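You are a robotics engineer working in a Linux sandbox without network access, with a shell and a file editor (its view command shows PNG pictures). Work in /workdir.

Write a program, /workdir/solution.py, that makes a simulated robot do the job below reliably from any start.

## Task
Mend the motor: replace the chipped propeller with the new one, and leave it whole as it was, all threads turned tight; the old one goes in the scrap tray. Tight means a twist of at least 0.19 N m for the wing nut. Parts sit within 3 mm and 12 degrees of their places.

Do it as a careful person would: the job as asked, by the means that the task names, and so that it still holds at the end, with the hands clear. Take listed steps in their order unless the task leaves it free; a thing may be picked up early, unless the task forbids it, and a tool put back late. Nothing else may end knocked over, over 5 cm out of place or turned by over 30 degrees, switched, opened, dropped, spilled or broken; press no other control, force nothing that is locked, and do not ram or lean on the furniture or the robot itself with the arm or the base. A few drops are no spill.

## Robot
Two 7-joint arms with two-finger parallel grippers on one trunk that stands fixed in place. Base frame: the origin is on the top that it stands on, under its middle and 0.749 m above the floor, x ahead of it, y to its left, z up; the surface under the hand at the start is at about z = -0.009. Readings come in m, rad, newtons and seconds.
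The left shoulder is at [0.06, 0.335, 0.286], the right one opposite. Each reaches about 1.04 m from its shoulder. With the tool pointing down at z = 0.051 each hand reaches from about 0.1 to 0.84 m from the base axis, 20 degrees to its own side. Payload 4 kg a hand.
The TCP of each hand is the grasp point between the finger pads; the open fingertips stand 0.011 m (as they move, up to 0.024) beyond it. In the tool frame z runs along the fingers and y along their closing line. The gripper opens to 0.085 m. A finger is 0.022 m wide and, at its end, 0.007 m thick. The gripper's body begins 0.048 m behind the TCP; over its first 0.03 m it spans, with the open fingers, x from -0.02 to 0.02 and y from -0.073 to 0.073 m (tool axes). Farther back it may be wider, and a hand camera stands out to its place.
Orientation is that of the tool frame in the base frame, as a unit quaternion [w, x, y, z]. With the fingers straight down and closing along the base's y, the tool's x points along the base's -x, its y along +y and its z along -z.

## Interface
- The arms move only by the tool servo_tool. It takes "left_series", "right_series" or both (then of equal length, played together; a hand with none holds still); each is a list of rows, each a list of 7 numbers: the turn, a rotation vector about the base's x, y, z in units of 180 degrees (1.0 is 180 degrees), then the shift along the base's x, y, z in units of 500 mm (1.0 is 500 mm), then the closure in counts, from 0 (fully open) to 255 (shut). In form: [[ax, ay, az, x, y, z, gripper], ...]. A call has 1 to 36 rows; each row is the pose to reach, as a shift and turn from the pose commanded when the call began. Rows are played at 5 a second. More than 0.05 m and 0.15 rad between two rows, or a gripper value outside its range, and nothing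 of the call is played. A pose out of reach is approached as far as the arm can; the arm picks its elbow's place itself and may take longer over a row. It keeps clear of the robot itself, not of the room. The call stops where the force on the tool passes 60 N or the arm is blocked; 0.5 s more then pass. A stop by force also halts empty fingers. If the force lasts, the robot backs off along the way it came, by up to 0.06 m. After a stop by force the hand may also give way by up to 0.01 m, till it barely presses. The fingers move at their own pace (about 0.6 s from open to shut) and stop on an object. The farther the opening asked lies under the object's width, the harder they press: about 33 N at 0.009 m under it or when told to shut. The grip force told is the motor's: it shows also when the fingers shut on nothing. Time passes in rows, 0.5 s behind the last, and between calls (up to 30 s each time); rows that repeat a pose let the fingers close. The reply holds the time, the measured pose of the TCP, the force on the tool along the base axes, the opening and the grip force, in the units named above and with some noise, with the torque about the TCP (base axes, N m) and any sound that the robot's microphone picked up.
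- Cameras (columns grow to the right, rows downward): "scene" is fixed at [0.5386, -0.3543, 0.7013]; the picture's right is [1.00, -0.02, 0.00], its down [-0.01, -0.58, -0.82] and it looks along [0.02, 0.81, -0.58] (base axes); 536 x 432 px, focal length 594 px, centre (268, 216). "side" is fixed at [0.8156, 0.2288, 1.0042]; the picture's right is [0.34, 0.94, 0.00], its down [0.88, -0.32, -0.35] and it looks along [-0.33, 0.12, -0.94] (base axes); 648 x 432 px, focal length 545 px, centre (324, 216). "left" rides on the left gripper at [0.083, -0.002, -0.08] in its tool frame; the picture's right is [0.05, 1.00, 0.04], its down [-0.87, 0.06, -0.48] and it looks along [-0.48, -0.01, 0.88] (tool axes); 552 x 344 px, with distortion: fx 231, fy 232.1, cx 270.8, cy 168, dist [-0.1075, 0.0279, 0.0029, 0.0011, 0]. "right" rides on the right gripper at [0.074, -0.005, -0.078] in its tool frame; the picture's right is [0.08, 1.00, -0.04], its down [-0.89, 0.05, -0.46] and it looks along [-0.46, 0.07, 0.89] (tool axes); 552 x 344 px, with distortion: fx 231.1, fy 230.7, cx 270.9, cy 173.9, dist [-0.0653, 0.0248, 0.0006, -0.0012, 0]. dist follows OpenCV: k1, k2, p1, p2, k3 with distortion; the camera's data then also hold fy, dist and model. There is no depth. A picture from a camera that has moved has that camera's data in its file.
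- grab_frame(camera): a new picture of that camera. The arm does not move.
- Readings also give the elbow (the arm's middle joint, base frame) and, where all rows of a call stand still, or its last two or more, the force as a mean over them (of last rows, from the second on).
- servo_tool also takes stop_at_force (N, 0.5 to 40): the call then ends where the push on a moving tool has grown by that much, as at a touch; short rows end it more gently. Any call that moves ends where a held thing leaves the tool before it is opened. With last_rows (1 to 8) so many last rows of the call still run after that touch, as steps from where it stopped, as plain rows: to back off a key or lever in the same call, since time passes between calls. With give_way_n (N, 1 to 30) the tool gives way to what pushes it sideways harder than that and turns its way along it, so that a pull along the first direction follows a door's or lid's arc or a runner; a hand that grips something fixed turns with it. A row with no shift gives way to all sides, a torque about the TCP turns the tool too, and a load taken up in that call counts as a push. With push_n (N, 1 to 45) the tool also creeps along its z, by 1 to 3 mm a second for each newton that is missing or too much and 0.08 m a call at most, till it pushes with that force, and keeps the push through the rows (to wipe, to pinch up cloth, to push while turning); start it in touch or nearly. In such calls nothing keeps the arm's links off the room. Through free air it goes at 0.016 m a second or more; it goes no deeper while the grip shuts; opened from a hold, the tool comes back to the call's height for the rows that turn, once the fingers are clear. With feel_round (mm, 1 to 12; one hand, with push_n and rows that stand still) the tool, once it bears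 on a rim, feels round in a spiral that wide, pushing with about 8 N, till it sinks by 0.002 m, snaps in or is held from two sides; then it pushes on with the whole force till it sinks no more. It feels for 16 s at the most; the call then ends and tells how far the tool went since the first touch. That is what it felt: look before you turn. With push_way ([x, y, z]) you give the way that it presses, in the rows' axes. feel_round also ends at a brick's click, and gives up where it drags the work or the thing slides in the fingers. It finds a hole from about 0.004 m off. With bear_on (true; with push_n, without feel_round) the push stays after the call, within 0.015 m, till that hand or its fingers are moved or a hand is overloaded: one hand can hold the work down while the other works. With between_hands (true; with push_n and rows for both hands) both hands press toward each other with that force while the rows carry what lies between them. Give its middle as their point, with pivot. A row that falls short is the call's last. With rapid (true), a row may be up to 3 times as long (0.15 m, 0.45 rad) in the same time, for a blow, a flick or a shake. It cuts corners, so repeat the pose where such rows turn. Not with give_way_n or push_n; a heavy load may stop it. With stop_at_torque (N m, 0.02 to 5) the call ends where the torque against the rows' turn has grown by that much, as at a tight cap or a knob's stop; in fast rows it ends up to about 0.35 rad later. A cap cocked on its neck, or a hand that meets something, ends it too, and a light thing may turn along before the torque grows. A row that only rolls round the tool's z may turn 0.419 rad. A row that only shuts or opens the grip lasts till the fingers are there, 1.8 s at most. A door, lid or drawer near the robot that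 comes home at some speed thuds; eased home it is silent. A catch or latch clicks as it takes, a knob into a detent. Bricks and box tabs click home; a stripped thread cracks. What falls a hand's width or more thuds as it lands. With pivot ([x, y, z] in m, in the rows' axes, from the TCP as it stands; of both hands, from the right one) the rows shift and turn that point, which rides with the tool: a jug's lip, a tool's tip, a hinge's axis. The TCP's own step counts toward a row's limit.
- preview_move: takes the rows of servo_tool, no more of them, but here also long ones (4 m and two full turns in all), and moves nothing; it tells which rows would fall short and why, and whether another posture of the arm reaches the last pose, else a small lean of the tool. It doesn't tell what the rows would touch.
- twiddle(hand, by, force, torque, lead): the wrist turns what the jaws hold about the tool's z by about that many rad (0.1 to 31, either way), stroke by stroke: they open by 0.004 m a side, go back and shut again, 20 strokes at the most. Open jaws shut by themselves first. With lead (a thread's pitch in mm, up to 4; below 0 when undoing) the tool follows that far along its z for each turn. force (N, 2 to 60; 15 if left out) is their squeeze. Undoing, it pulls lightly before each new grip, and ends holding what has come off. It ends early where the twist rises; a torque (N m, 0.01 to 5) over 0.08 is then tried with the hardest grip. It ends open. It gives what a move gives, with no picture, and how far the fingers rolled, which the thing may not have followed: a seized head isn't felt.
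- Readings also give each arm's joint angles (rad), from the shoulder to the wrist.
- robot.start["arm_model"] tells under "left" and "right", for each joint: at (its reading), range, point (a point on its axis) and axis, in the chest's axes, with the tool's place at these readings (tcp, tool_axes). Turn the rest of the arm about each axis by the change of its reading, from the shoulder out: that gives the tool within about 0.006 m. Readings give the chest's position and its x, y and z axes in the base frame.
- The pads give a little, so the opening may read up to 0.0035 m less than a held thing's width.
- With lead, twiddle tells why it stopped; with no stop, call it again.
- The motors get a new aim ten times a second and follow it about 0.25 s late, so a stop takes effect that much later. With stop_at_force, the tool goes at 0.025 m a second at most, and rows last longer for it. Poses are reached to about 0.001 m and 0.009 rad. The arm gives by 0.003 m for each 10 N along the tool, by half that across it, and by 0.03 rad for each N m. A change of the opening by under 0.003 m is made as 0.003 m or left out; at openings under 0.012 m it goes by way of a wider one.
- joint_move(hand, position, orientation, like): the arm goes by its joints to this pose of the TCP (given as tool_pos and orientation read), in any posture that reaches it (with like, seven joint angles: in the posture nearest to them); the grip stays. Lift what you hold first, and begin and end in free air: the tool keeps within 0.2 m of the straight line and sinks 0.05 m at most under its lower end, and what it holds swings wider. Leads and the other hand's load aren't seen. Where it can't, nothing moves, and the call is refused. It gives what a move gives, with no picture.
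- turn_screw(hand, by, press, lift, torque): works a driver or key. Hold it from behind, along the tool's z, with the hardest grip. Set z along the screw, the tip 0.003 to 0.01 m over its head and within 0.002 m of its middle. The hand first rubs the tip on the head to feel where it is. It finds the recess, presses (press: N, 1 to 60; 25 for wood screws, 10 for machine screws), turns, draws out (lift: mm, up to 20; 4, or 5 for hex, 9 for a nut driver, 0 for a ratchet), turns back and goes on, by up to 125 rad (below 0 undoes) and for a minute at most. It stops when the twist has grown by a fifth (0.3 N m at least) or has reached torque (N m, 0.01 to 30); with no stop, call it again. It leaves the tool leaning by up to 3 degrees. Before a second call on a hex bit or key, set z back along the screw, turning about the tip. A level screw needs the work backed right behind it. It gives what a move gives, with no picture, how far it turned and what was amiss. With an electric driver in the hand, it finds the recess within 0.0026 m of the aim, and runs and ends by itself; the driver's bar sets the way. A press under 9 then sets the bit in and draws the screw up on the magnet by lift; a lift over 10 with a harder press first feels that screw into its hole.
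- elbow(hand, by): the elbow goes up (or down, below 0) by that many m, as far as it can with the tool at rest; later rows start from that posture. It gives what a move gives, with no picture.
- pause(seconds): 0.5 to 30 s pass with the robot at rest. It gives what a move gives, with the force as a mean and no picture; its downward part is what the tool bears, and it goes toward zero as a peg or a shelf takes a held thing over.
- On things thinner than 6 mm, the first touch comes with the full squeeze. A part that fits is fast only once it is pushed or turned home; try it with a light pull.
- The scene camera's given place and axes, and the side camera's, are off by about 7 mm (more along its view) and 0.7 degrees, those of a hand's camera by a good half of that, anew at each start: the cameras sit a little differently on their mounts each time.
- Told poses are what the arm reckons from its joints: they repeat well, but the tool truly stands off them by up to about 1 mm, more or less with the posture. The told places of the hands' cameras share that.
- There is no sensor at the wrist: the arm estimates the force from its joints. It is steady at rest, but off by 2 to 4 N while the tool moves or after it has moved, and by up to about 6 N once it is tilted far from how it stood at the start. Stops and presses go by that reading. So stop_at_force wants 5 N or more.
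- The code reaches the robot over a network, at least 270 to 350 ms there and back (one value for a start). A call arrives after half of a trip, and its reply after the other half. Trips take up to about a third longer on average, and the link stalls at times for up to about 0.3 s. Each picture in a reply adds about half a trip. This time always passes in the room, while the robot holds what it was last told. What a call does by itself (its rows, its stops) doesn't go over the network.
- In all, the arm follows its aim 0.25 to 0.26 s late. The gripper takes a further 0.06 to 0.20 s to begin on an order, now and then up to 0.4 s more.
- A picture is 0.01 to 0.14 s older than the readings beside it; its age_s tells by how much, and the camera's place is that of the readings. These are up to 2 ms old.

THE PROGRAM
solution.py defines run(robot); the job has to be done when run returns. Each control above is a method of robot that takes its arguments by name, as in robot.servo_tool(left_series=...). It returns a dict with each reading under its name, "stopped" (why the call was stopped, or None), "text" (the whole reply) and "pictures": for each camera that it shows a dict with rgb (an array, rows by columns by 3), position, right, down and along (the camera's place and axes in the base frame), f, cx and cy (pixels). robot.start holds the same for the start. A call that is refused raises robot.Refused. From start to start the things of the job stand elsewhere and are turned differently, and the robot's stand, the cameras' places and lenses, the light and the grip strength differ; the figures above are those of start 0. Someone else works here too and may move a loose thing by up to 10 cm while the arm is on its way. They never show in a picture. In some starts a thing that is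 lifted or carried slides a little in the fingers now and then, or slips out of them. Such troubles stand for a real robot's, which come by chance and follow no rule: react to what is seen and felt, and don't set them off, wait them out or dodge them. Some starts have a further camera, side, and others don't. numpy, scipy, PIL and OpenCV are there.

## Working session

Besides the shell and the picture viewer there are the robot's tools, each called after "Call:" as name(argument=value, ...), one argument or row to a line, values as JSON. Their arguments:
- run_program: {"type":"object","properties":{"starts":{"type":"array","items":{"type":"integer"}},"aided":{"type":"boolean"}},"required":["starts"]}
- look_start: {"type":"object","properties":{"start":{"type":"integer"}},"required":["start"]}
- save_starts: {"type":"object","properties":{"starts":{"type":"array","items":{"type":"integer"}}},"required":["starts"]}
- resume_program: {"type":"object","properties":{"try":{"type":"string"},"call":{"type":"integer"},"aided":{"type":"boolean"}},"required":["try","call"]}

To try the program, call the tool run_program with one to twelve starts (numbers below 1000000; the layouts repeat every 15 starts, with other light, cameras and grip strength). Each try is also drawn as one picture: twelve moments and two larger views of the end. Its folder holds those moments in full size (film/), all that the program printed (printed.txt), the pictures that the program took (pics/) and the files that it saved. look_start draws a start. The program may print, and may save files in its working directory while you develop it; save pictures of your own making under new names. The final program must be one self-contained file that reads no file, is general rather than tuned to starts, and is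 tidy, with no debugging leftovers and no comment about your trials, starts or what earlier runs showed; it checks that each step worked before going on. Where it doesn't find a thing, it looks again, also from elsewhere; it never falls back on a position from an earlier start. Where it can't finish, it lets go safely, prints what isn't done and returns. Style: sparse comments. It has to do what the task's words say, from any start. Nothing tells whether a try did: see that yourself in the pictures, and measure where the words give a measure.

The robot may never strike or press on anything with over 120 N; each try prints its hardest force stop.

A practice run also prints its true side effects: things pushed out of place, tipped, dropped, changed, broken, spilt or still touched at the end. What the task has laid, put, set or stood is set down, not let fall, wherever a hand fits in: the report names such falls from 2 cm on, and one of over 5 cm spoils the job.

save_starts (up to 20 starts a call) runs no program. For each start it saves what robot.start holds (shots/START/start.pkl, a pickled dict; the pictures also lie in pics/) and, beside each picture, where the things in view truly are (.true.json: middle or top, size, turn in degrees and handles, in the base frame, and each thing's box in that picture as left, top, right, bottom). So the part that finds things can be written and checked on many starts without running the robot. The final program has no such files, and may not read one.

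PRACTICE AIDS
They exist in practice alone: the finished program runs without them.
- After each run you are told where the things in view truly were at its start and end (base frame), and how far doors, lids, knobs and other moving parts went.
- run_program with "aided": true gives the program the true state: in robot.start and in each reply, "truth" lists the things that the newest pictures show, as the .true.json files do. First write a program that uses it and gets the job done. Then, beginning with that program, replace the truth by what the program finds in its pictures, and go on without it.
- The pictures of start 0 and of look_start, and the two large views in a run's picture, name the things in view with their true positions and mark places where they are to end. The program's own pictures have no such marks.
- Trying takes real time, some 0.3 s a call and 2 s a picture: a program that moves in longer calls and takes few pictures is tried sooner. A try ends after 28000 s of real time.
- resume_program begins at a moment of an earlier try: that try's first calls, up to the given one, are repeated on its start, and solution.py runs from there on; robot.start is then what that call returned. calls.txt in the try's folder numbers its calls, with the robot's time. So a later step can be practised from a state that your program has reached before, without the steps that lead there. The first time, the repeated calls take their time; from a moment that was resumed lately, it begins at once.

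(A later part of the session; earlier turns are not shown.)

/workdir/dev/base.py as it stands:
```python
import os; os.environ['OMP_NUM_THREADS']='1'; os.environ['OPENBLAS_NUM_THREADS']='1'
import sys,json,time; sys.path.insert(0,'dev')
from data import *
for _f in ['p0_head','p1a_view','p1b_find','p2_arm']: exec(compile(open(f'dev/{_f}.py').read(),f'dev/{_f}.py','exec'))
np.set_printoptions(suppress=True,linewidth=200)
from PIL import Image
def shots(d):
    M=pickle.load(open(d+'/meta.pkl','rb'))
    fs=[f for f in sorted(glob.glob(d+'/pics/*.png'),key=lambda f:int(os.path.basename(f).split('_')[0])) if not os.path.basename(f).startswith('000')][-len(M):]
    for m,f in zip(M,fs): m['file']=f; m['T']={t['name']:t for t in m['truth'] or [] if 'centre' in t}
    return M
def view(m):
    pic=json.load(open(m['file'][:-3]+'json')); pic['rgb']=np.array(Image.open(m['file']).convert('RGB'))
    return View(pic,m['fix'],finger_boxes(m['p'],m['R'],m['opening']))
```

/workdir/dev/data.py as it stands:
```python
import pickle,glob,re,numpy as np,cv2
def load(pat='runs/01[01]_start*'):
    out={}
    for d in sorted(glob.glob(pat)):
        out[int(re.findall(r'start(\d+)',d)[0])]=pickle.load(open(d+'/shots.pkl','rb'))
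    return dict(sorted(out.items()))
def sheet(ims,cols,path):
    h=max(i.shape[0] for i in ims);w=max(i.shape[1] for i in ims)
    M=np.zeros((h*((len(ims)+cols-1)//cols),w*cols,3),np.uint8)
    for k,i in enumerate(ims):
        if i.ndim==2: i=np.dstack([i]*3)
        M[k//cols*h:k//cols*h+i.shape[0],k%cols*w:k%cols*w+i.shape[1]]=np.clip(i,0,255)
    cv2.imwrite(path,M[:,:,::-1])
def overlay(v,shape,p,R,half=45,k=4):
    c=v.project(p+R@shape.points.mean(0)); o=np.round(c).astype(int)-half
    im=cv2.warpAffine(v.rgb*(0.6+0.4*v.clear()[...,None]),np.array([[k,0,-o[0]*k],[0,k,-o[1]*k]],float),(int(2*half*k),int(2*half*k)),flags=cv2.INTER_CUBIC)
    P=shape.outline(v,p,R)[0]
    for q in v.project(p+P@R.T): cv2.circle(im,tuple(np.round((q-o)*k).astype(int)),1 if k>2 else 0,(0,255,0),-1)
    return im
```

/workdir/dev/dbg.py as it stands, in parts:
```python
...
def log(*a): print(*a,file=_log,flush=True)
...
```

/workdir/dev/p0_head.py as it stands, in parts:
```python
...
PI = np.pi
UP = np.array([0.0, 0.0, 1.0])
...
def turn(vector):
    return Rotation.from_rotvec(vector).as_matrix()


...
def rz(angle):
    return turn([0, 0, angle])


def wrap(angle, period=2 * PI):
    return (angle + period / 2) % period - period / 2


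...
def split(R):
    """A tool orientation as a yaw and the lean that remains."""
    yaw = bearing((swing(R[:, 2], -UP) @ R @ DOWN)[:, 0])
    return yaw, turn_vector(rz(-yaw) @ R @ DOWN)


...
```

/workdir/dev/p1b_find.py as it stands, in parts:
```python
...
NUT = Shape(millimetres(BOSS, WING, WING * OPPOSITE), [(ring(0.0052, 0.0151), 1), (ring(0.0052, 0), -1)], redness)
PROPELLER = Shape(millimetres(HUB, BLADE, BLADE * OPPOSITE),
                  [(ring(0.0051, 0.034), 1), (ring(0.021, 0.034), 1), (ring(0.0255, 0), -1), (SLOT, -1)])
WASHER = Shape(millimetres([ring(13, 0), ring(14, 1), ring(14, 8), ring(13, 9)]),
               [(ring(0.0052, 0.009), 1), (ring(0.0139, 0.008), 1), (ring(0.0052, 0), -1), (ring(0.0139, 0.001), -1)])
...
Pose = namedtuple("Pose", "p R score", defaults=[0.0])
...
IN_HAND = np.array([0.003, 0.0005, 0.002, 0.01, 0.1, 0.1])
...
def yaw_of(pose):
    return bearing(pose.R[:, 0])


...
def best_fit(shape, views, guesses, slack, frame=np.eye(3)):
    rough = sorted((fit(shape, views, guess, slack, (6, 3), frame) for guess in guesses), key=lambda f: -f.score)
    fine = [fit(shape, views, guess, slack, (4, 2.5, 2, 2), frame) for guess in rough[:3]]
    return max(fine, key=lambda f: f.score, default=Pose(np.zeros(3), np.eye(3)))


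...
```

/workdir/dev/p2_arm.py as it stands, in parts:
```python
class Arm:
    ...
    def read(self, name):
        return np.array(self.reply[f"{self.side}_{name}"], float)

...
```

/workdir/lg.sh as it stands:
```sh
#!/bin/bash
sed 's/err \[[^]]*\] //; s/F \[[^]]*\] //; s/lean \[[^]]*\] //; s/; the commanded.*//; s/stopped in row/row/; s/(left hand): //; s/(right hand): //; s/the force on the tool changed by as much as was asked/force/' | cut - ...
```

Call:
run_program(
  starts=[11,26,33,38,40,43],
  aided=true,
)

```text
start 11: the program ran to its end; ended at 486 s after 231 calls; force stops 0; side effects: none; picture: runs/019_start11/film.png
truly, at the start (base frame, m): new propeller middle [0.158, -0.123, 0.015], turned 176.0 degrees; zinc anode washer middle [0.23, -0.372, 0.107], turned -84.0 degrees; wing nut middle [0.23, -0.372, 0.122], turned -84.0 degrees; chipped propeller middle [0.23, -0.372, 0.085], turned -84.0 degrees; scrap tray top [0.275, -0.565, 0.002], turned -93.0 degrees; leaflet middle [0.516, -0.246, 0.131], turned -80.0 degrees; scrap tray middle [0.275, -0.565, 0.009], turned -93.0 degrees; yellow plug middle [0.367, 0.099, 0.006], turned -104.0 degrees
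truly, at the end (base frame, m): new propeller middle [0.23, -0.372, 0.085], turned 95.0 degrees; zinc anode washer middle [0.322, -0.141, 0.003], turned -8.0 degrees; wing nut middle [0.326, -0.227, 0.009], turned -59.0 degrees; chipped propeller middle [0.28, -0.566, 0.019], turned -2.0 degrees; scrap tray top [0.275, -0.565, 0.002], turned -93.0 degrees; leaflet middle [0.516, -0.246, 0.131], turned -80.0 degrees; yellow plug middle [0.367, 0.099, 0.006], turned -104.0 degrees
Stopped: the washer does not go onto the shaft. Not done: fit the washer, screw the wing nut tight, check the scrap tray.

start 26: the program ran to its end; ended at 630 s after 291 calls; force stops 0; side effects: none; picture: runs/019_start26/film.png
truly, at the start (base frame, m): new propeller middle [0.158, -0.123, 0.015], turned 176.0 degrees; zinc anode washer middle [0.23, -0.372, 0.107], turned -84.0 degrees; wing nut middle [0.23, -0.372, 0.122], turned -84.0 degrees; chipped propeller middle [0.23, -0.372, 0.085], turned -84.0 degrees; scrap tray top [0.275, -0.565, 0.002], turned -93.0 degrees; leaflet middle [0.516, -0.246, 0.131], turned -80.0 degrees; scrap tray middle [0.275, -0.565, 0.009], turned -93.0 degrees; yellow plug middle [0.367, 0.099, 0.006], turned -104.0 degrees
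truly, at the end (base frame, m): new propeller middle [0.23, -0.372, 0.085], turned 96.0 degrees; zinc anode washer middle [0.23, -0.372, 0.107], turned -93.0 degrees; wing nut middle [0.23, -0.372, 0.122], turned 33.0 degrees; chipped propeller middle [0.279, -0.564, 0.019], turned -3.0 degrees; scrap tray top [0.275, -0.565, 0.002], turned -93.0 degrees; scrap tray middle [0.275, -0.565, 0.009], turned -93.0 degrees; leaflet middle [0.516, -0.246, 0.131], turned -80.0 degrees
The propeller is replaced and the wing nut is tight.

start 33: the program ran to its end; ended at 591 s after 286 calls; force stops 0; side effects: none; picture: runs/019_start33/film.png
truly, at the start (base frame, m): new propeller middle [0.281, 0.29, 0.011], turned -41.0 degrees; zinc anode washer middle [0.5, 0.37, 0.103], turned 44.0 degrees; wing nut middle [0.5, 0.37, 0.118], turned 44.0 degrees; chipped propeller middle [0.5, 0.37, 0.081], turned 44.0 degrees; scrap tray top [0.621, 0.512, -0.002], turned 33.0 degrees; leaflet middle [0.36, 0.656, 0.127], turned 31.0 degrees; scrap tray middle [0.621, 0.512, 0.005], turned 33.0 degrees
truly, at the end (base frame, m): new propeller middle [0.5, 0.37, 0.081], turned 44.0 degrees; zinc anode washer middle [0.501, 0.37, 0.103], turned 51.0 degrees; wing nut middle [0.5, 0.37, 0.118], turned -128.0 degrees; chipped propeller middle [0.619, 0.514, 0.015], turned 123.0 degrees; scrap tray top [0.621, 0.512, -0.002], turned 33.0 degrees; scrap tray middle [0.621, 0.512, 0.005], turned 33.0 degrees; leaflet middle [0.36, 0.656, 0.127], turned 31.0 degrees
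The propeller is replaced and the wing nut is tight.

start 38: the program ran to its end; ended at 545 s after 271 calls; force stops 0; side effects: none; picture: runs/019_start38/film.png
truly, at the start (base frame, m): new propeller middle [0.339, 0.211, 0.009], turned 15.0 degrees; zinc anode washer middle [0.498, 0.416, 0.1], turned 48.0 degrees; wing nut middle [0.498, 0.416, 0.118], turned -72.0 degrees; chipped propeller middle [0.498, 0.416, 0.079], turned 48.0 degrees; scrap tray top [0.606, 0.558, -0.005], turned 53.0 degrees; leaflet middle [0.209, 0.585, 0.124], turned 54.0 degrees
truly, at the end (base frame, m): new propeller middle [0.498, 0.416, 0.079], turned 53.0 degrees; zinc anode washer middle [0.498, 0.415, 0.1], turned 38.0 degrees; wing nut middle [0.498, 0.416, 0.115], turned -125.0 degrees; chipped propeller middle [0.606, 0.557, 0.013], turned 143.0 degrees; scrap tray top [0.606, 0.558, -0.005], turned 53.0 degrees; scrap tray middle [0.606, 0.558, 0.003], turned 53.0 degrees
The propeller is replaced and the wing nut is tight.

start 40: the program ran to its end; ended at 580 s after 275 calls; force stops 0; side effects: none; picture: runs/019_start40/film.png
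truly, at the start (base frame, m): new propeller middle [0.252, 0.343, 0.007], turned -7.0 degrees; zinc anode washer middle [0.484, 0.414, 0.099], turned 49.0 degrees; wing nut middle [0.484, 0.414, 0.114], turned 49.0 degrees; chipped propeller middle [0.484, 0.414, 0.077], turned 49.0 degrees; scrap tray top [0.604, 0.547, -0.006], turned 43.0 degrees; leaflet middle [0.36, 0.69, 0.123], turned 52.0 degrees; scrap tray middle [0.604, 0.547, 0.001], turned 43.0 degrees
truly, at the end (base frame, m): new propeller middle [0.484, 0.414, 0.077], turned 49.0 degrees; zinc anode washer middle [0.484, 0.414, 0.099], turned 40.0 degrees; wing nut middle [0.484, 0.414, 0.114], turned -123.0 degrees; chipped propeller middle [0.604, 0.547, 0.011], turned 133.0 degrees; scrap tray top [0.604, 0.547, -0.006], turned 43.0 degrees; scrap tray middle [0.604, 0.547, 0.001], turned 43.0 degrees; leaflet middle [0.36, 0.69, 0.123], turned 52.0 degrees
The chipped propeller is not where it should be; looking for it.
The propeller is replaced and the wing nut is tight.

start 43: the program ran to its end; ended at 718 s after 339 calls; force stops 0; side effects: none; picture: runs/019_start43/film.png
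truly, at the start (base frame, m): new propeller middle [0.35, 0.271, 0.008], turned -32.0 degrees; zinc anode washer middle [0.512, 0.374, 0.1], turned 45.0 degrees; wing nut middle [0.512, 0.374, 0.115], turned 45.0 degrees; chipped propeller middle [0.512, 0.374, 0.078], turned 45.0 degrees; scrap tray top [0.64, 0.497, -0.005], turned 52.0 degrees; leaflet middle [0.309, 0.563, 0.124], turned 50.0 degrees; yellow plug middle [0.091, 0.188, -0.001], turned 27.0 degrees
truly, at the end (base frame, m): new propeller middle [0.512, 0.374, 0.078], turned 47.0 degrees; zinc anode washer middle [0.512, 0.374, 0.1], turned 70.0 degrees; wing nut middle [0.512, 0.374, 0.115], turned -128.0 degrees; chipped propeller middle [0.641, 0.495, 0.012], turned -35.0 degrees; scrap tray top [0.64, 0.497, -0.005], turned 52.0 degrees; scrap tray middle [0.64, 0.497, 0.002], turned 52.0 degrees; leaflet middle [0.309, 0.563, 0.124], turned 50.0 degrees
The wing nut is not where it should be; looking for it.
The washer is not where it should be; looking for it.
The propeller is replaced and the wing nut is tight.
```

```bash
cd /workdir; cat > lg2.sh <<'EOF'
#!/bin/bash
sed 's/; the commanded.*//; s/the force on the tool changed by as much as was aske.*/force/; s/stopped in row/row/; s/(left hand): //; s/(right hand): //; s/the held thing left.*/LEFT/' | cut -c1-190
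EOF
chmod +x lg2.sh; grep -A34 "STATE mount_washer" runs/019_start11/log.txt | ./lg2.sh; for s in 11 26; do grep "turned" runs/019_start$s/log.txt | sed -n '3p;6p;9p;12p;20p' | ./lg2.sh; done; grep -h -B2 DROPPED runs/019_*/log.txt | ./lg.sh
```

```text
STATE mount_washer t=345.4
== take washer
   go t=350.6 p [ 0.3277 -0.1319  0.1801] err [-0.9 -0.  -0.4] yaw -127.6 roll 0.27 lean [-0.1 -5.9] F [-0.7  0.3 -0.1] Mz 0.04 open 0.0522  
again washer #35 [ 0.3204 -0.1428  0.003 ] yaw 168.7 tilt 0.0 score 0.79 ERR [-0.6 -0.8 -0. ] yaw -3.3 tilt 0
   go t=353.6 p [ 0.325  -0.1367  0.0791] err [-0.7  0.1  0. ] yaw -130.7 roll 0.22 lean [-0.2 -5.9] F [-1.4  0.5 -0.2] Mz 0.17 open 0.0522  
again washer #36 [ 0.3203 -0.1424  0.003 ] yaw 171.2 tilt 0.0 score 0.78 ERR [-0.7 -0.4 -0. ] yaw -0.8 tilt 0
   go t=357.2 p [ 0.321  -0.1403  0.0241] err [-0.7  0.3 -0.3] yaw -128.9 roll 0.27 lean [-0.3 -6. ] F [-1.7  0.6 -0.3] Mz 0.27 open 0.0522  
again washer #37 [ 0.3202 -0.1422  0.003 ] yaw 173.6 tilt 0.0 score 0.70 ERR [-0.8 -0.2 -0. ] yaw 1.6 tilt 0
   closed t=360.3 p [ 0.3215 -0.1404  0.0242] err [-0.  -0.  -0.2] yaw -126.0 roll 0.31 lean [ 0. -6.] F [ 0.   0.4 -1.1] Mz 0.25 open 0.0259  
== put washer
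   go t=363.0 p [ 0.322  -0.1404  0.1812] err [ 0.5 -0.   0.7] yaw -126.2 roll 0.31 lean [ 0. -6.] F [-0.8  0.  -1.4] Mz 0.04 open 0.0259  
   go t=366.4 p [ 0.2317 -0.3735  0.1808] err [-0.1 -0.   0.3] yaw 156.1 roll -0.18 lean [ 0.1 -6.1] F [ 0.4  2.2 -1.2] Mz 0.23 open 0.0259  
regard washer #38 [ 0.2253 -0.3706  0.1561] yaw 96.6 tilt 0.7 score 0.65 ERR [-4.7  1.4 -2.9] yaw 7.6 tilt 1
   shift [-4.4 -0.1  3.8] turn [ 0.1  0.8 -0.6]
   go t=368.5 p [ 0.2363 -0.3756  0.16  ] err [-0.1  0.1 -0.6] yaw 155.6 roll -0.18 lean [-0.1 -6.6] F [-0.4  2.1 -0.7] Mz 0.22 open 0.0259  
   go t=372.0 p [ 0.237 -0.376  0.15 ] err [ 0.6 -0.3  0. ] yaw 155.6 roll -0.18 lean [-0.1 -6.6] F [-1.7 -0.6  1.9] Mz 0.09 open 0.0259 row 7 force
past end 2.6
   WORKED t=374.8 p [ 0.2373 -0.3765  0.15  ] err [ 0.9 -0.8  2.5] yaw 155.5 roll -0.18 lean [ 0.  -6.7] F [-1.9 -1.8  8.3] Mz 0.1 open 0.0259  
   go t=376.1 p [ 0.2373 -0.3763  0.15  ] err [ 0.9 -0.6  0. ] yaw 155.5 roll -0.18 lean [-0.1 -6.7] F [-1.6 -1.5  1.8] Mz 0.11 open 0.0259 row 2 force
   WORKED t=378.9 p [ 0.237  -0.3764  0.1499] err [ 0.6 -0.7  2.4] yaw 155.4 roll -0.18 lean [ 0.2 -6.8] F [-1.2 -1.2  6. ] Mz 0.18 open 0.0259  
   go t=380.3 p [ 0.237  -0.3763  0.1498] err [ 0.6 -0.6  0. ] yaw 155.5 roll -0.18 lean [ 0.1 -6.8] F [-0.4  1.5 -0.1] Mz 0.17 open 0.0259 row 3 force
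   WORKED t=383.1 p [ 0.2374 -0.3763  0.1498] err [ 1.  -0.6  2.5] yaw 155.5 roll -0.18 lean [ 0.2 -6.7] F [-1.5 -2.8  5.1] Mz 0.09 open 0.0259  
   go t=384.7 p [ 0.2375 -0.3757  0.1489] err [1.1 0.  0. ] yaw 155.5 roll -0.18 lean [ 0.1 -6.8] F [-1.8  0.8 -1.7] Mz 0.12 open 0.0259 row 4 force
   WORKED t=387.5 p [ 0.2375 -0.3767  0.1482] err [ 1.1 -1.   1.8] yaw 155.5 roll -0.18 lean [ 0.  -6.7] F [-1.2  0.9  2.4] Mz 0.13 open 0.0255  
   go t=389.4 p [ 0.2375 -0.3764  0.1453] err [ 1.1 -0.7  0. ] yaw 155.4 roll -0.18 lean [ 0.1 -6.8] F [-1.   0.6 -2.3] Mz 0.13 open 0.0259 row 5 force
   WORKED t=392.3 p [ 0.238  -0.3761  0.145 ] err [ 1.6 -0.4  2.2] yaw 155.5 roll -0.18 lean [ 0.  -6.7] F [1.6 1.  3.1] Mz 0.01 open 0.0259  
   go t=394.0 p [ 0.2372 -0.3756  0.1442] err [0.8 0.1 0. ] yaw 155.5 roll -0.18 lean [ 0.1 -6.8] F [-1.1  0.  -0.7] Mz 0.05 open 0.0259 row 5 force
   go t=395.6 p [ 0.2362 -0.3762  0.1812] err [-0.2 -0.5  0.7] yaw 155.5 roll -0.18 lean [ 0.1 -6.8] F [ 0.5 -0.6  0.4] Mz 0.24 open 0.0259  
   go t=397.2 p [ 0.2362 -0.3762  0.1808] err [-0.2 -0.5  0.3] yaw 155.5 roll -0.18 lean [ 0.1 -6.8] F [ 0.4 -0.5  0.5] Mz 0.25 open 0.0259  
regard washer #39 [ 0.2232 -0.37    0.1494] yaw 94.2 tilt 10.5 score 0.38 ERR [-10.8   5.  -14.6] yaw 9.2 tilt 29
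   shift [-6.2 -0.2  7.5] turn [-0.1 10.4  1.4]
   go t=399.4 p [ 0.2363 -0.3756  0.1611] err [-0.1  0.1  0.5] yaw 155.5 roll -0.18 lean [ 0.1 -6.8] F [-1.1  0.5 -0.8] Mz 0.25 open 0.0259  
   go t=405.8 p [ 0.2364 -0.3756  0.1437] err [0.  0.1 0. ] yaw 155.5 roll -0.18 lean [ 0.1 -6.8] F [-2.3  0.6 -1.7] Mz 0.21 open 0.0259 row 10 force
past end 8.9
   WORKED t=408.6 p [ 0.2366 -0.3755  0.1435] err [0.2 0.2 2.3] yaw 155.5 roll -0.18 lean [-0.1 -7. ] F [-1.4  2.4  4.1] Mz 0.17 open 0.0259  
   turned t=89.9 p [ 0.2299 -0.3718  0.1402] err [-0.5  0.9 -0.7] yaw -103.5 roll 1.57 lean [-1.4  0.2] F [-2.4  7.2  1.7] Mz 0.18 open 0.044  
   turned t=129.9 p [ 0.2301 -0.3716  0.1421] err [-0.3  1.1 -0.7] yaw -103.2 roll 1.57 lean [-1.2  0.1] F [-0.9  6.5 -0.4] Mz 0.08 open 0.044  
   turned t=168.3 p [ 0.23   -0.3719  0.1444] err [-0.4  0.8 -0.7] yaw -103.4 roll 1.57 lean [-1.2  0.1] F [-2.1  6.4 -1.5] Mz 0.08 open 0.044  
   turned t=215.2 p [ 0.23   -0.3725  0.1472] err [-0.4  0.2 -0.1] yaw -103.6 roll 1.57 lean [-1.4  0.1] F [-3.7  2.2  1.3] Mz 0.2 open 0.044  
   turned t=166.8 p [ 0.2307 -0.3717  0.1421] err [0.2 0.6 1.1] yaw -103.8 roll 1.57 lean [-1.6 -0.6] F [-3.2  0.2  4.7] Mz 0.14 open 0.044  
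   turned t=204.5 p [ 0.2307 -0.3719  0.142 ] err [ 0.2  0.4 -1.3] yaw -103.9 roll 1.57 lean [-1.9 -0.8] F [-3.8  0.   1.6] Mz 0.25 open 0.0444  
   turned t=237.6 p [ 0.2304 -0.3721  0.1443] err [-0.1  0.2 -1.2] yaw -103.9 roll 1.57 lean [-1.9 -0.7] F [-5.6  0.   8. ] Mz 0.07 open 0.044  
   turned t=277.2 p [ 0.2308 -0.3715  0.1472] err [ 0.3  0.8 -0.5] yaw -103.5 roll 1.57 lean [-1.7 -0.9] F [-2.8 -1.5  1.7] Mz 0.16 open 0.044  
   turned t=537.0 p [ 0.2304 -0.3722  0.1432] err [-0.1  0.1 -0.8] yaw 75.8 roll -1.57 lean [ 1.4 -0.8] F [-2.4  0.4  1. ] Mz 0.15 open 0.044  
   closed t=264.4 p [0.4845 0.4149 0.0887] yaw -160.9 roll 0.14 Mz 0.12 open 0.0521  
   go t=267.2 p [0.4847 0.4153 0.1407] yaw -160.9 roll 0.14 Mz -0.07 open 0.0155 row 11 the held thing left the tool
   DROPPED t=267.2 p [0.4847 0.4153 0.1407] yaw -160.9 roll 0.14 Mz -0.07 open 0.0155 row 11 the held thing left the tool
--
== put wing nut
   go t=217.4 p [0.589  0.2425 0.1743] yaw -174.7 roll 0.26 Mz -0.19 open 0.0 row 13 the held thing left the tool
   DROPPED t=217.4 p [0.589  0.2425 0.1743] yaw -174.7 roll 0.26 Mz -0.19 open 0.0 row 13 the held thing left the tool
--
== put washer
   go t=294.1 p [0.6278 0.3203 0.1731] yaw -177.6 roll 0.06 Mz -0.11 open 0.0 row 7 the held thing left the tool
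   DROPPED t=294.1 p [0.6278 0.3203 0.1731] yaw -177.6 roll 0.06 Mz -0.11 open 0.0 row 7 the held thing left the tool
```

```bash
cd /workdir; cat dev/t_hand.py; grep -h -A1 "^regard" runs/01[6-9]_*/log.txt | grep -v "^--" | paste - - | sed 's/#[0-9]* \[[^]]*\] yaw [-0-9.]* //' | sort | cut -c1-170 | grep "washer"
```

```text
from base import *
fix=pickle.load(open('dev/cal.pkl','rb'))[0]
S={'wing nut':NUT,'zinc anode washer':WASHER,'new propeller':PROPELLER,'chipped propeller':PROPELLER}
ims=[]; rng=np.random.default_rng(0)
for r in ['005','006']:
  for k,x in enumerate(pickle.load(open(f'runs/{r}_start0/shots.pkl','rb'))):
    p=np.array(x['left_tool_pos']);R=Rotation.from_quat(np.roll(x['left_orientation'],-1)).as_matrix()
    v=View(x['pictures']['left'],fix,finger_boxes(p,R,x['left_opening']))
    for t in x['truth']:
        if t['name'] in S and np.linalg.norm(np.array(t['centre'])-p)<0.032 and x['left_grip_force']>10 and abs(x['left_opening']-{'w':0.044,'z':0.028}.get(t['name'][0],0.052))<0.003:
            sh=S[t['name']]; g=Pose(np.array(t['centre'])+rng.normal(0,0.001,3),rz(np.radians(t['yaw'] or 0)))
            o=[]
            for sl in (np.array([0.004,0.0005,0.002,1e-5,1e-5,0.1]),np.array([0.004,0.0005,0.002,0.02,0.15,0.1])):
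                g=g._replace(p=g.p-R[:,1]*((g.p-p)@R[:,1]))
                f=fit(sh,[v],g,sl,frame=R); o.append('%s tilt %s yaw %.1f s %.2f'%((((f.p-t['centre'])@R)*1e3).round(1),np.degrees(f.R[:,2]@R)[:2].round(1),np.degrees(wrap(yaw_of(f)-np.radians(t['yaw'] or 0),PI)),f.score))
            print(r,k,t['name'][:7],t['tilt'],(((t['centre']-p)@R)*1e3).round(1),'|',' | '.join(o))
            if sh is WASHER: ims.append(overlay(v,sh,f.p,f.R,40,4))
sheet(ims,4,'v/a.png')
regard washer tilt 0.2 score 0.68 ERR [-0.3 -0.6 -0.7] yaw 9.3 tilt 0	   shift [-0.   0.   0.5] turn [ 0.1 -0.2 -0.5]
regard washer tilt 0.2 score 0.90 ERR [-1.3 -0.2  0.5] yaw -8.8 tilt 1	   shift [ 0.3  0.4 -0.1] turn [0.1 0.3 0.3]
regard washer tilt 0.4 score 0.69 ERR [-0.5  0.5  0.7] yaw 0.4 tilt 0	   shift [-0.1  0.4  0.5] turn [-0.2 -0.5  0.8]
regard washer tilt 0.4 score 0.75 ERR [-0.6  0.5 -1.1] yaw 0.9 tilt 0	   shift [-0.2  0.   0.5] turn [ 0.  -0.5 -0.8]
regard washer tilt 0.5 score 0.73 ERR [-0.1  0.1  0.1] yaw 7.5 tilt 0	   shift [-0.5  0.4 -0.2] turn [-0.1 -0.5  0.3]
regard washer tilt 0.6 score 0.64 ERR [0.9 0.1 1.1] yaw -26.5 tilt 0	   shift [ 0.1 -0.2 -0.1] turn [ 0.1 -0.6  0.8]
regard washer tilt 0.6 score 0.67 ERR [-0.6 -0.8 -0.9] yaw 7.4 tilt 0	   shift [-1.2  0.3  0.5] turn [ 0.2 -0.7  1.9]
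regard washer tilt 0.6 score 0.73 ERR [-0.7  0.6  0.5] yaw 8.2 tilt 1	   shift [-0.5 -0.2  0.3] turn [ 0.  -0.7  0.8]
regard washer tilt 0.6 score 0.77 ERR [-0.3 -0.1  0.5] yaw 10.4 tilt 1	   shift [0.1 0.1 0.2] turn [ 0.3  0.  -1.1]
regard washer tilt 0.7 score 0.65 ERR [-4.7  1.4 -2.9] yaw 7.6 tilt 1	   shift [-4.4 -0.1  3.8] turn [ 0.1  0.8 -0.6]
regard washer tilt 0.7 score 0.66 ERR [-0.8 -0.6 -0.7] yaw -63.2 tilt 0	   shift [-0.3  0.3  0.4] turn [ 0.1 -0.8  0. ]
regard washer tilt 0.7 score 0.71 ERR [-0.6 -0.1  0.2] yaw 22.0 tilt 0	   shift [0.  0.2 0.3] turn [-0.1 -0.6  0.3]
regard washer tilt 0.7 score 0.75 ERR [-0.5 -0.2 -0.4] yaw -1.4 tilt 0	   shift [-0.1  0.1  0.5] turn [ 0.  -0.7  1.8]
regard washer tilt 0.8 score 0.71 ERR [0.1 0.  0.8] yaw 0.6 tilt 0	   shift [-0.   0.2 -0.9] turn [ 0.2 -0.6 -1.8]
regard washer tilt 0.8 score 0.73 ERR [-1.4 -0.3 -0.9] yaw 1.1 tilt 0	   shift [-0.3  0.   0.4] turn [ 0.2 -0.8 -0. ]
regard washer tilt 0.9 score 0.80 ERR [-0.4  0.4 -0.4] yaw 6.3 tilt 0	   shift [-0.6 -0.1  0.4] turn [-0.1 -1.   1.5]
regard washer tilt 1.0 score 0.71 ERR [-0.1  0.  -0.3] yaw 6.6 tilt 0	   shift [-0.3 -0.3 -0.1] turn [ 0.2 -0.9  2.5]
regard washer tilt 1.0 score 0.87 ERR [0.1 1.  0.3] yaw 9.5 tilt 0	   shift [ 0.7 -0.  -0.1] turn [-0.1 -0.3 -0.5]
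regard washer tilt 1.2 score 0.75 ERR [-0.5 -0.1 -1.3] yaw 8.5 tilt 1	   shift [-1.3  0.1  0.6] turn [ 0.2 -1.3  0.5]
regard washer tilt 1.3 score 0.66 ERR [-0.2  0.4  1. ] yaw 7.4 tilt 1	   shift [ 0.5 -0.3 -1.5] turn [0.1 1.2 1.6]
regard washer tilt 1.3 score 0.67 ERR [ 0.1  0.2 -0.1] yaw -0.0 tilt 0	   shift [-0.3  0.  -1. ] turn [ 0.  -1.3  0.4]
regard washer tilt 1.4 score 0.60 ERR [-1.  1. -0.] yaw 0.5 tilt 0	   shift [-0.8 -0.2  0.5] turn [ 0.2 -1.5  0.6]
regard washer tilt 1.4 score 0.67 ERR [-0.   0.9  0.3] yaw -0.8 tilt 0	   shift [-0.2 -0.4  0.4] turn [0.1 1.5 0.8]
regard washer tilt 1.6 score 0.68 ERR [0.1 0.9 0.5] yaw -34.4 tilt 0	   shift [-0.3 -0.3 -0.5] turn [ 0.2 -1.7  0. ]
regard washer tilt 1.6 score 0.79 ERR [-0.9 -0.6  0. ] yaw 5.7 tilt 1	   shift [-0.7  0.1  0.4] turn [ 0.3 -1.3  3.5]
regard washer tilt 1.7 score 0.69 ERR [-0.7 -1.  -0.5] yaw 7.1 tilt 0	   shift [-0.7 -0.2  0.8] turn [-0.1 -1.5  1.1]
regard washer tilt 1.8 score 0.82 ERR [-1.  -0.4  0.7] yaw 0.8 tilt 1	   shift [-0.  -0.1 -0.1] turn [0.2 1.4 1. ]
regard washer tilt 1.9 score 0.64 ERR [0.7 0.6 1. ] yaw -0.8 tilt 0	   shift [ 0.3  0.5 -0.8] turn [-0.1  2.2  1.6]
regard washer tilt 10.5 score 0.38 ERR [-10.8   5.  -14.6] yaw 9.2 tilt 29	   shift [-6.2 -0.2  7.5] turn [-0.1 10.4  1.4]
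regard washer tilt 2.0 score 0.68 ERR [-1.   0.  -0.3] yaw 9.3 tilt 1	   shift [-0.4 -0.3  0. ] turn [ 0.4 -1.9  0.1]
regard washer tilt 2.1 score 0.69 ERR [0.8 1.2 1.8] yaw 0.4 tilt 0	   shift [ 0.7  0.  -0.8] turn [-0.4  2.5 -2.6]
regard washer tilt 2.4 score 0.61 ERR [0.  0.1 0.9] yaw -20.3 tilt 0	   shift [ 0.7  0.1 -1. ] turn [-0.1  2.4  1.1]
regard washer tilt 2.6 score 0.51 ERR [0.8 0.7 1.6] yaw -11.4 tilt 0	   shift [ 1.3  0.3 -1.5] turn [ 0.2 -2.8  2.2]
regard washer tilt 3.2 score 0.60 ERR [ 0.7 -0.6  1.9] yaw 0.7 tilt 0	   shift [ 2.1  0.5 -0.9] turn [ 0.   3.3 -0.8]
regard washer tilt 3.7 score 0.73 ERR [-0.5  0.3 -0.1] yaw -21.4 tilt 0	   shift [0.2 0.3 0.9] turn [ 0.2 -3.7 -1.8]
regard washer tilt 4.1 score 0.69 ERR [-1.5  0.7 -1. ] yaw -2.2 tilt 0	   shift [-0.4 -0.1  1.6] turn [-0.2 -4.1  2.2]
regard washer tilt 4.2 score 0.27 ERR [ -4.4  -5.7 -15.3] yaw 10.7 tilt 35	   shift [-1.4 -0.4  6.4] turn [0.1 4.2 1.7]
regard washer tilt 4.6 score 0.58 ERR [-0.4  0.6 -0.2] yaw -13.7 tilt 1	   shift [0.5 0.2 0.1] turn [ 0.4 -4.5  5.4]
regard washer tilt 4.7 score 0.59 ERR [-0.2  0.2  0. ] yaw 5.5 tilt 0	   shift [-0.1  0.7  0.1] turn [ 0.1 -5.  -0.1]
regard washer tilt 4.9 score 0.56 ERR [ 1.  -0.4  0.4] yaw 9.8 tilt 1	   shift [ 0.4  0.1 -1.1] turn [ 0.3 -5.  -0.4]
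regard washer tilt 4.9 score 0.68 ERR [-0.1 -0.3 -1. ] yaw 6.5 tilt 0	   shift [-0.4  0.4  1. ] turn [ 0.2 -4.6  0.4]
regard washer tilt 5.0 score 0.59 ERR [-0.5 -0.4  0.4] yaw 1.0 tilt 0	   shift [-0.2  0.2  0.1] turn [ 0.4 -5.3  5.5]
regard washer tilt 5.1 score 0.57 ERR [-0.4 -0.5 -0.2] yaw 8.8 tilt 0	   shift [-1.1  0.1  0.9] turn [ 0.  -5.1 -0.5]
regard washer tilt 5.2 score 0.61 ERR [-0.9  0.3 -0.1] yaw 11.1 tilt 1	   shift [-0.5 -0.2  1. ] turn [ 0.3 -5.  -2.2]
regard washer tilt 5.3 score 0.61 ERR [-1.6 -0.5 -1.7] yaw 8.7 tilt 1	   shift [0.  0.1 1.3] turn [-0.  -5.1  0.6]
regard washer tilt 5.5 score 0.65 ERR [-0.6 -0.4 -1.1] yaw -2.4 tilt 0	   shift [-1.1 -0.1  1. ] turn [ 0.4 -6.   2.8]
regard washer tilt 5.7 score 0.67 ERR [-0.7 -0.2 -1.5] yaw 7.6 tilt 0	   shift [-0.6  0.   1.4] turn [ 0.3 -5.6  1.7]
regard washer tilt 9.5 score 0.37 ERR [-10.1   4.6 -12.9] yaw 9.6 tilt 31	   shift [-5.5 -0.2  6.3] turn [-0.1  9.6  2.1]
```

```bash
cd /workdir; cat > dev/t_a.py <<'EOF'
from base import *
import re
ims=[]
for d in sorted(glob.glob('runs/019_*')):
    M=shots(d)
    for l in open(d+'/log.txt'):
        m=re.match(r'regard washer #(\d+)',l)
        if m and len(ims)<12:
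            s=M[int(m.group(1))]; v=view(s); t=s['T']['zinc anode washer']
            ims.append(overlay(v,WASHER,np.array(t['centre']),np.eye(3),45,3))
sheet(ims,4,'v/a.png')
EOF
python3 dev/t_a.py
```

```text
(no output)
```

View /workdir/v/a.png

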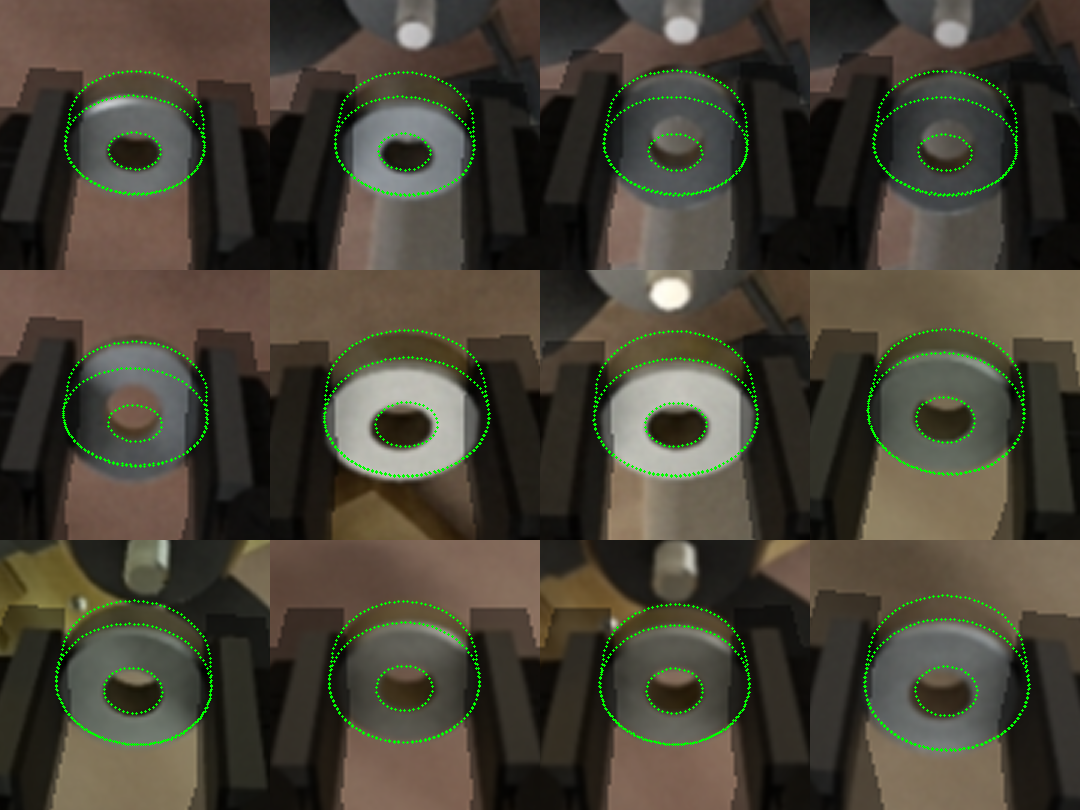

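```bash
cd /workdir; python3 - <<'EOF'
import glob,re,numpy as np
rows=[]
for f in sorted(glob.glob('runs/01[6-9]_*/log.txt')):
    L=open(f).read().split('\n')
    for i,l in enumerate(L):
        if l.startswith('regard') and 'washer' not in l:
            sh,tu=[np.array(x.split(),float) for x in re.findall(r'\[([^\]]*)\]',L[i+1])]
            rows.append((np.linalg.norm(sh)+0.4*abs(tu[1]),f[5:-8],re.sub(r'#\d+ \[[^\]]*\] yaw \S+','',l),L[i+1]))
rows.sort(key=lambda r:-r[0]); print(len(rows))
for r in rows[:12]: print(*r[1:])
EOF
```

```text
100
019_start38 regard wing nut  tilt 1.6 score 0.87 ERR [ 0.8 -0.5 -0.8] yaw -0.1 tilt 0    shift [-1.5  0.2  3.3] turn [-0.1  1.5 -0.6]
016_start10 regard wing nut  tilt 1.2 score 0.90 ERR [ 1.9 -0.4 -1.6] yaw -0.3 tilt 0    shift [-1.5 -0.   2.3] turn [-0.1  0.9 -0. ]
019_start43 regard wing nut  tilt 0.3 score 0.90 ERR [0.4 0.9 0.3] yaw -0.6 tilt 0    shift [-0.5 -0.4  2.9] turn [0.  0.2 0.7]
018_start43 regard new propeller  tilt 0.8 score 0.67 ERR [0.9 0.4 0.5] yaw 0.4 tilt 0    shift [ 1.3 -0.4  2.4] turn [0.5 0.3 2.3]
018_start39 regard wing nut  tilt 0.4 score 0.94 ERR [0.6 0.5 0.6] yaw 0.3 tilt 0    shift [ 0.5 -0.1  2.3] turn [-0.   0.4 -0.4]
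019_start38 regard new propeller  tilt 0.2 score 0.49 ERR [-0.5 -0.8 -1. ] yaw -7.8 tilt 0    shift [-0.8  0.3  2.3] turn [-0.2 -0.1 -0.6]
016_start5 regard wing nut  tilt 0.4 score 0.93 ERR [-1.6 -0.1 -1.1] yaw -0.2 tilt 1    shift [ 2.1 -0.2  0.4] turn [ 0.1 -0.6 -0.5]
016_start7 regard new propeller  tilt 0.4 score 0.68 ERR [ 0.4 -0.4  0.9] yaw 0.5 tilt 0    shift [-0.1  0.2  2.2] turn [0.1 0.3 2.5]
016_start10 regard wing nut  tilt 0.5 score 0.91 ERR [-0.9  0.6 -0.5] yaw 0.4 tilt 0    shift [-0.5  0.   2.1] turn [ 0.   0.4 -0.9]
018_start12 regard wing nut  tilt 0.5 score 0.95 ERR [-0.5 -0.8 -0.9] yaw 0.1 tilt 0    shift [-0.9  0.1  1.8] turn [0.1 0.7 0. ]
016_start9 regard wing nut  tilt 0.5 score 0.91 ERR [0.1 0.7 0.3] yaw -0.4 tilt 1    shift [-1.3  0.3  1.6] turn [-0.5 -0.2  0.6]
019_start38 regard chipped propeller  tilt 0.2 score 0.73 ERR [ 0.3 -1.   0.1] yaw -0.7 tilt 0    shift [0.3 0.1 2.1] turn [-0.1 -0.  -3.6]
```

```bash
cd /workdir; cat > dev/t_reg.py <<'EOF'
from base import *
import re
from multiprocessing import Pool
S={'wing nut':NUT,'washer':WASHER,'new propeller':PROPELLER,'chipped propeller':PROPELLER}
def one(d):
    M=shots(d); L=open(d+'/log.txt').read().split('\n'); out=[]
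    for i,l in enumerate(L):
        m=re.match(r'regard (.*) #(\d+) \[([^\]]*)\] yaw (\S+)',l)
        if not m: continue
        name=m.group(1); s=M[int(m.group(2))]; v=view(s); t=s['T'].get({'washer':'zinc anode washer'}.get(name,name))
        if not t or t['tilt']>5: continue
        sh,tu=[np.array(x.split(),float) for x in re.findall(r'\[([^\]]*)\]',L[i+1])]
        held=Pose(np.array(m.group(3).split(),float)-s['R']@sh/1e3,rz(np.radians(float(m.group(4))+tu[2])))
        a=best_fit(S[name],[v],[Pose(held.p-z*UP,held.R@rz(y)) for z in (0,0.004) for y in (0,-0.13,0.13)],np.array([0.00015,0.00015,0.004,1e-5,1e-5,0.2]))
        b=best_fit(S[name],[v],[Pose(a.p+s['R']@[x,0,0],turn(tip*s['R'][:,1])@a.R) for x in (-0.004,0,0.004) for tip in (-0.25,0,0.25)],IN_HAND,s['R'])
        e=lambda f:(f.p-t['centre'])@s['R']*1e3
        out.append((name,d[5:],e(held),e(a),e(b),a.score,b.score,np.degrees(wrap(yaw_of(a)-np.radians(t['yaw']),PI)),np.degrees(wrap(yaw_of(held)-np.radians(t['yaw']),PI)),s['opening'],np.degrees(wrap(split(s['R'])[0]-np.radians(t['yaw']),PI))))
    return out
R=sum(Pool(8).map(one,sorted(glob.glob('runs/01[689]_*'))),[])
for n in S:
    r=[x for x in R if x[0]==n]; print(n,len(r))
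    for k,t in ((2,'held'),(3,'slid'),(4,'free')):
        E=np.array([x[k] for x in r]); print('  ',t,'mean',E.mean(0).round(2),'sd',E.std(0).round(2),'max',abs(E).max(0).round(1))
    print('   score min %.2f'%min(x[5] for x in r),'gain',np.sort([x[6]-x[5] for x in r])[-4:].round(2),'yaw err',np.sort([abs(x[7]) for x in r])[-3:].round(1))
    if 'prop' in n: print('   ',[(round(x[10]),round(x[9]*1e3,1),round(x[8])) for x in r])
EOF
nproc; python3 dev/t_reg.py
```

```text
2
wing nut 48
   held mean [-0.06 -0.05 -0.25] sd [0.9  0.56 1.14] max [3.7 1.4 3.2]
   slid mean [-0.13 -0.05 -0.1 ] sd [0.82 0.52 0.8 ] max [3.3 1.2 3.2]
   free mean [-0.44 -0.04  0.27] sd [0.7  0.52 0.67] max [1.7 1.2 1.5]
   score min 0.71 gain [0.09 0.09 0.12 0.12] yaw err [1.  1.1 1.2]
washer 45
   held mean [-0.23 -0.1  -0.15] sd [0.6  0.54 0.53] max [1.7 1.2 1.2]
   slid mean [-0.15 -0.05 -0.31] sd [0.55 0.53 0.54] max [1.3 1.2 1.4]
   free mean [-0.21 -0.04 -0.28] sd [0.53 0.54 0.81] max [1.3 1.2 3. ]
   score min 0.59 gain [0.05 0.05 0.06 0.09] yaw err [28.  28.4 71.9]
new propeller 26
   held mean [ 0.04 -0.11 -0.58] sd [0.64 0.4  0.97] max [1.4 1.2 3.1]
   slid mean [ 0.   -0.09 -0.47] sd [0.46 0.45 0.54] max [1.1 1.2 1.4]
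   free mean [-0.07 -0.09 -0.35] sd [0.51 0.48 0.58] max [1.3 1.3 1.4]
   score min 0.59 gain [0.06 0.07 0.08 0.08] yaw err [0.6 0.6 0.7]
    [(-31, 52.1, -1), (-15, 50.5, 0), (30, 51.8, 0), (0, 52.2, 0), (-15, 50.0, 0), (-29, 51.8, 1), (30, 52.1, 0), (3, 52.0, 3), (-30, 52.0, 0), (16, 49.9, 1), (31, 52.2, 1), (15, 50.0, 0), (30, 52.1, 0), (0, 52.1, 0), (14, 50.3, -1), (-35, 51.4, -5), (0, 52.1, 0), (15, 50.4, 0), (-27, 52.0, 3), (-30, 52.1, 0), (31, 52.2, 1), (30, 52.0, 0), (0, 52.1, 0), (-38, 51.5, -8), (-30, 52.1, 0), (-33, 52.0, -3)]
chipped propeller 26
   held mean [-0.09 -0.11 -0.4 ] sd [0.67 0.5  0.97] max [1.3 1.2 3. ]
   slid mean [ 0.07 -0.09 -0.41] sd [0.53 0.48 0.71] max [1.1 1.1 2. ]
   free mean [-0.   -0.11 -0.32] sd [0.53 0.47 0.69] max [1.1 1.1 2. ]
   score min 0.54 gain [0.04 0.05 0.05 0.08] yaw err [0.5 0.5 0.7]
    [(-30, 52.1, -1), (-30, 52.1, 0), (-30, 51.8, 0), (-30, 52.2, 0), (-35, 51.6, -5), (-31, 51.8, 0), (29, 52.1, -1), (-30, 52.0, 0), (-30, 52.0, 0), (-30, 52.1, 0), (29, 52.2, -1), (28, 52.0, -2), (-30, 52.1, 0), (0, 52.1, 0), (-30, 52.2, 0), (-27, 52.2, 3), (-30, 52.1, 0), (-30, 51.9, 0), (30, 52.0, 0), (-30, 52.1, 0), (30, 52.2, 0), (30, 52.0, 0), (-30, 52.1, 0), (-34, 51.8, -4), (-30, 52.1, 0), (27, 52.0, -3)]
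```

```bash
cd /workdir; cat > dev/t_b.py <<'EOF'
from base import *
ims=[]; seen=set()
for d in sorted(glob.glob('runs/01[689]_*')):
    k=int(d.split('start')[1])%15
    if k in seen: continue
    seen.add(k)
    s=pickle.load(open(sorted(glob.glob(d+'/state_*wing_nut.pkl'),key=os.path.getmtime)[0],'rb')); j=s['job']
    g=j['grid']; ins=j['inside']; sh=np.array([0.06,0.335 if j['arm'][1]=='left' else -0.335]); out=np.linalg.norm(g[...,:2]-sh,axis=2); away=np.linalg.norm(g-j['shaft'],axis=2)
    ok=(away>0.13)&(out>0.28)&(out<0.66)
    print(k,d,ins[ok].max().round(3))
    im=np.dstack([np.clip(ins/0.12,0,1)*255,(ins>0)*120,ok*120.])[::-1,::-1]
    ims.append(im)
sheet(ims,5,'v/a.png')
EOF
python3 dev/t_b.py
```

```text
1 runs/016_start1 0.152
10 runs/016_start10 0.15
11 runs/016_start11 0.145
12 runs/016_start12 0.148
2 runs/016_start2 0.158
3 runs/016_start3 0.156
4 runs/016_start4 0.136
5 runs/016_start5 0.117
6 runs/016_start6 0.134
7 runs/016_start7 0.156
8 runs/016_start8 0.136
9 runs/016_start9 0.154
13 runs/018_start43 0.168
14 runs/018_start44 0.117
```

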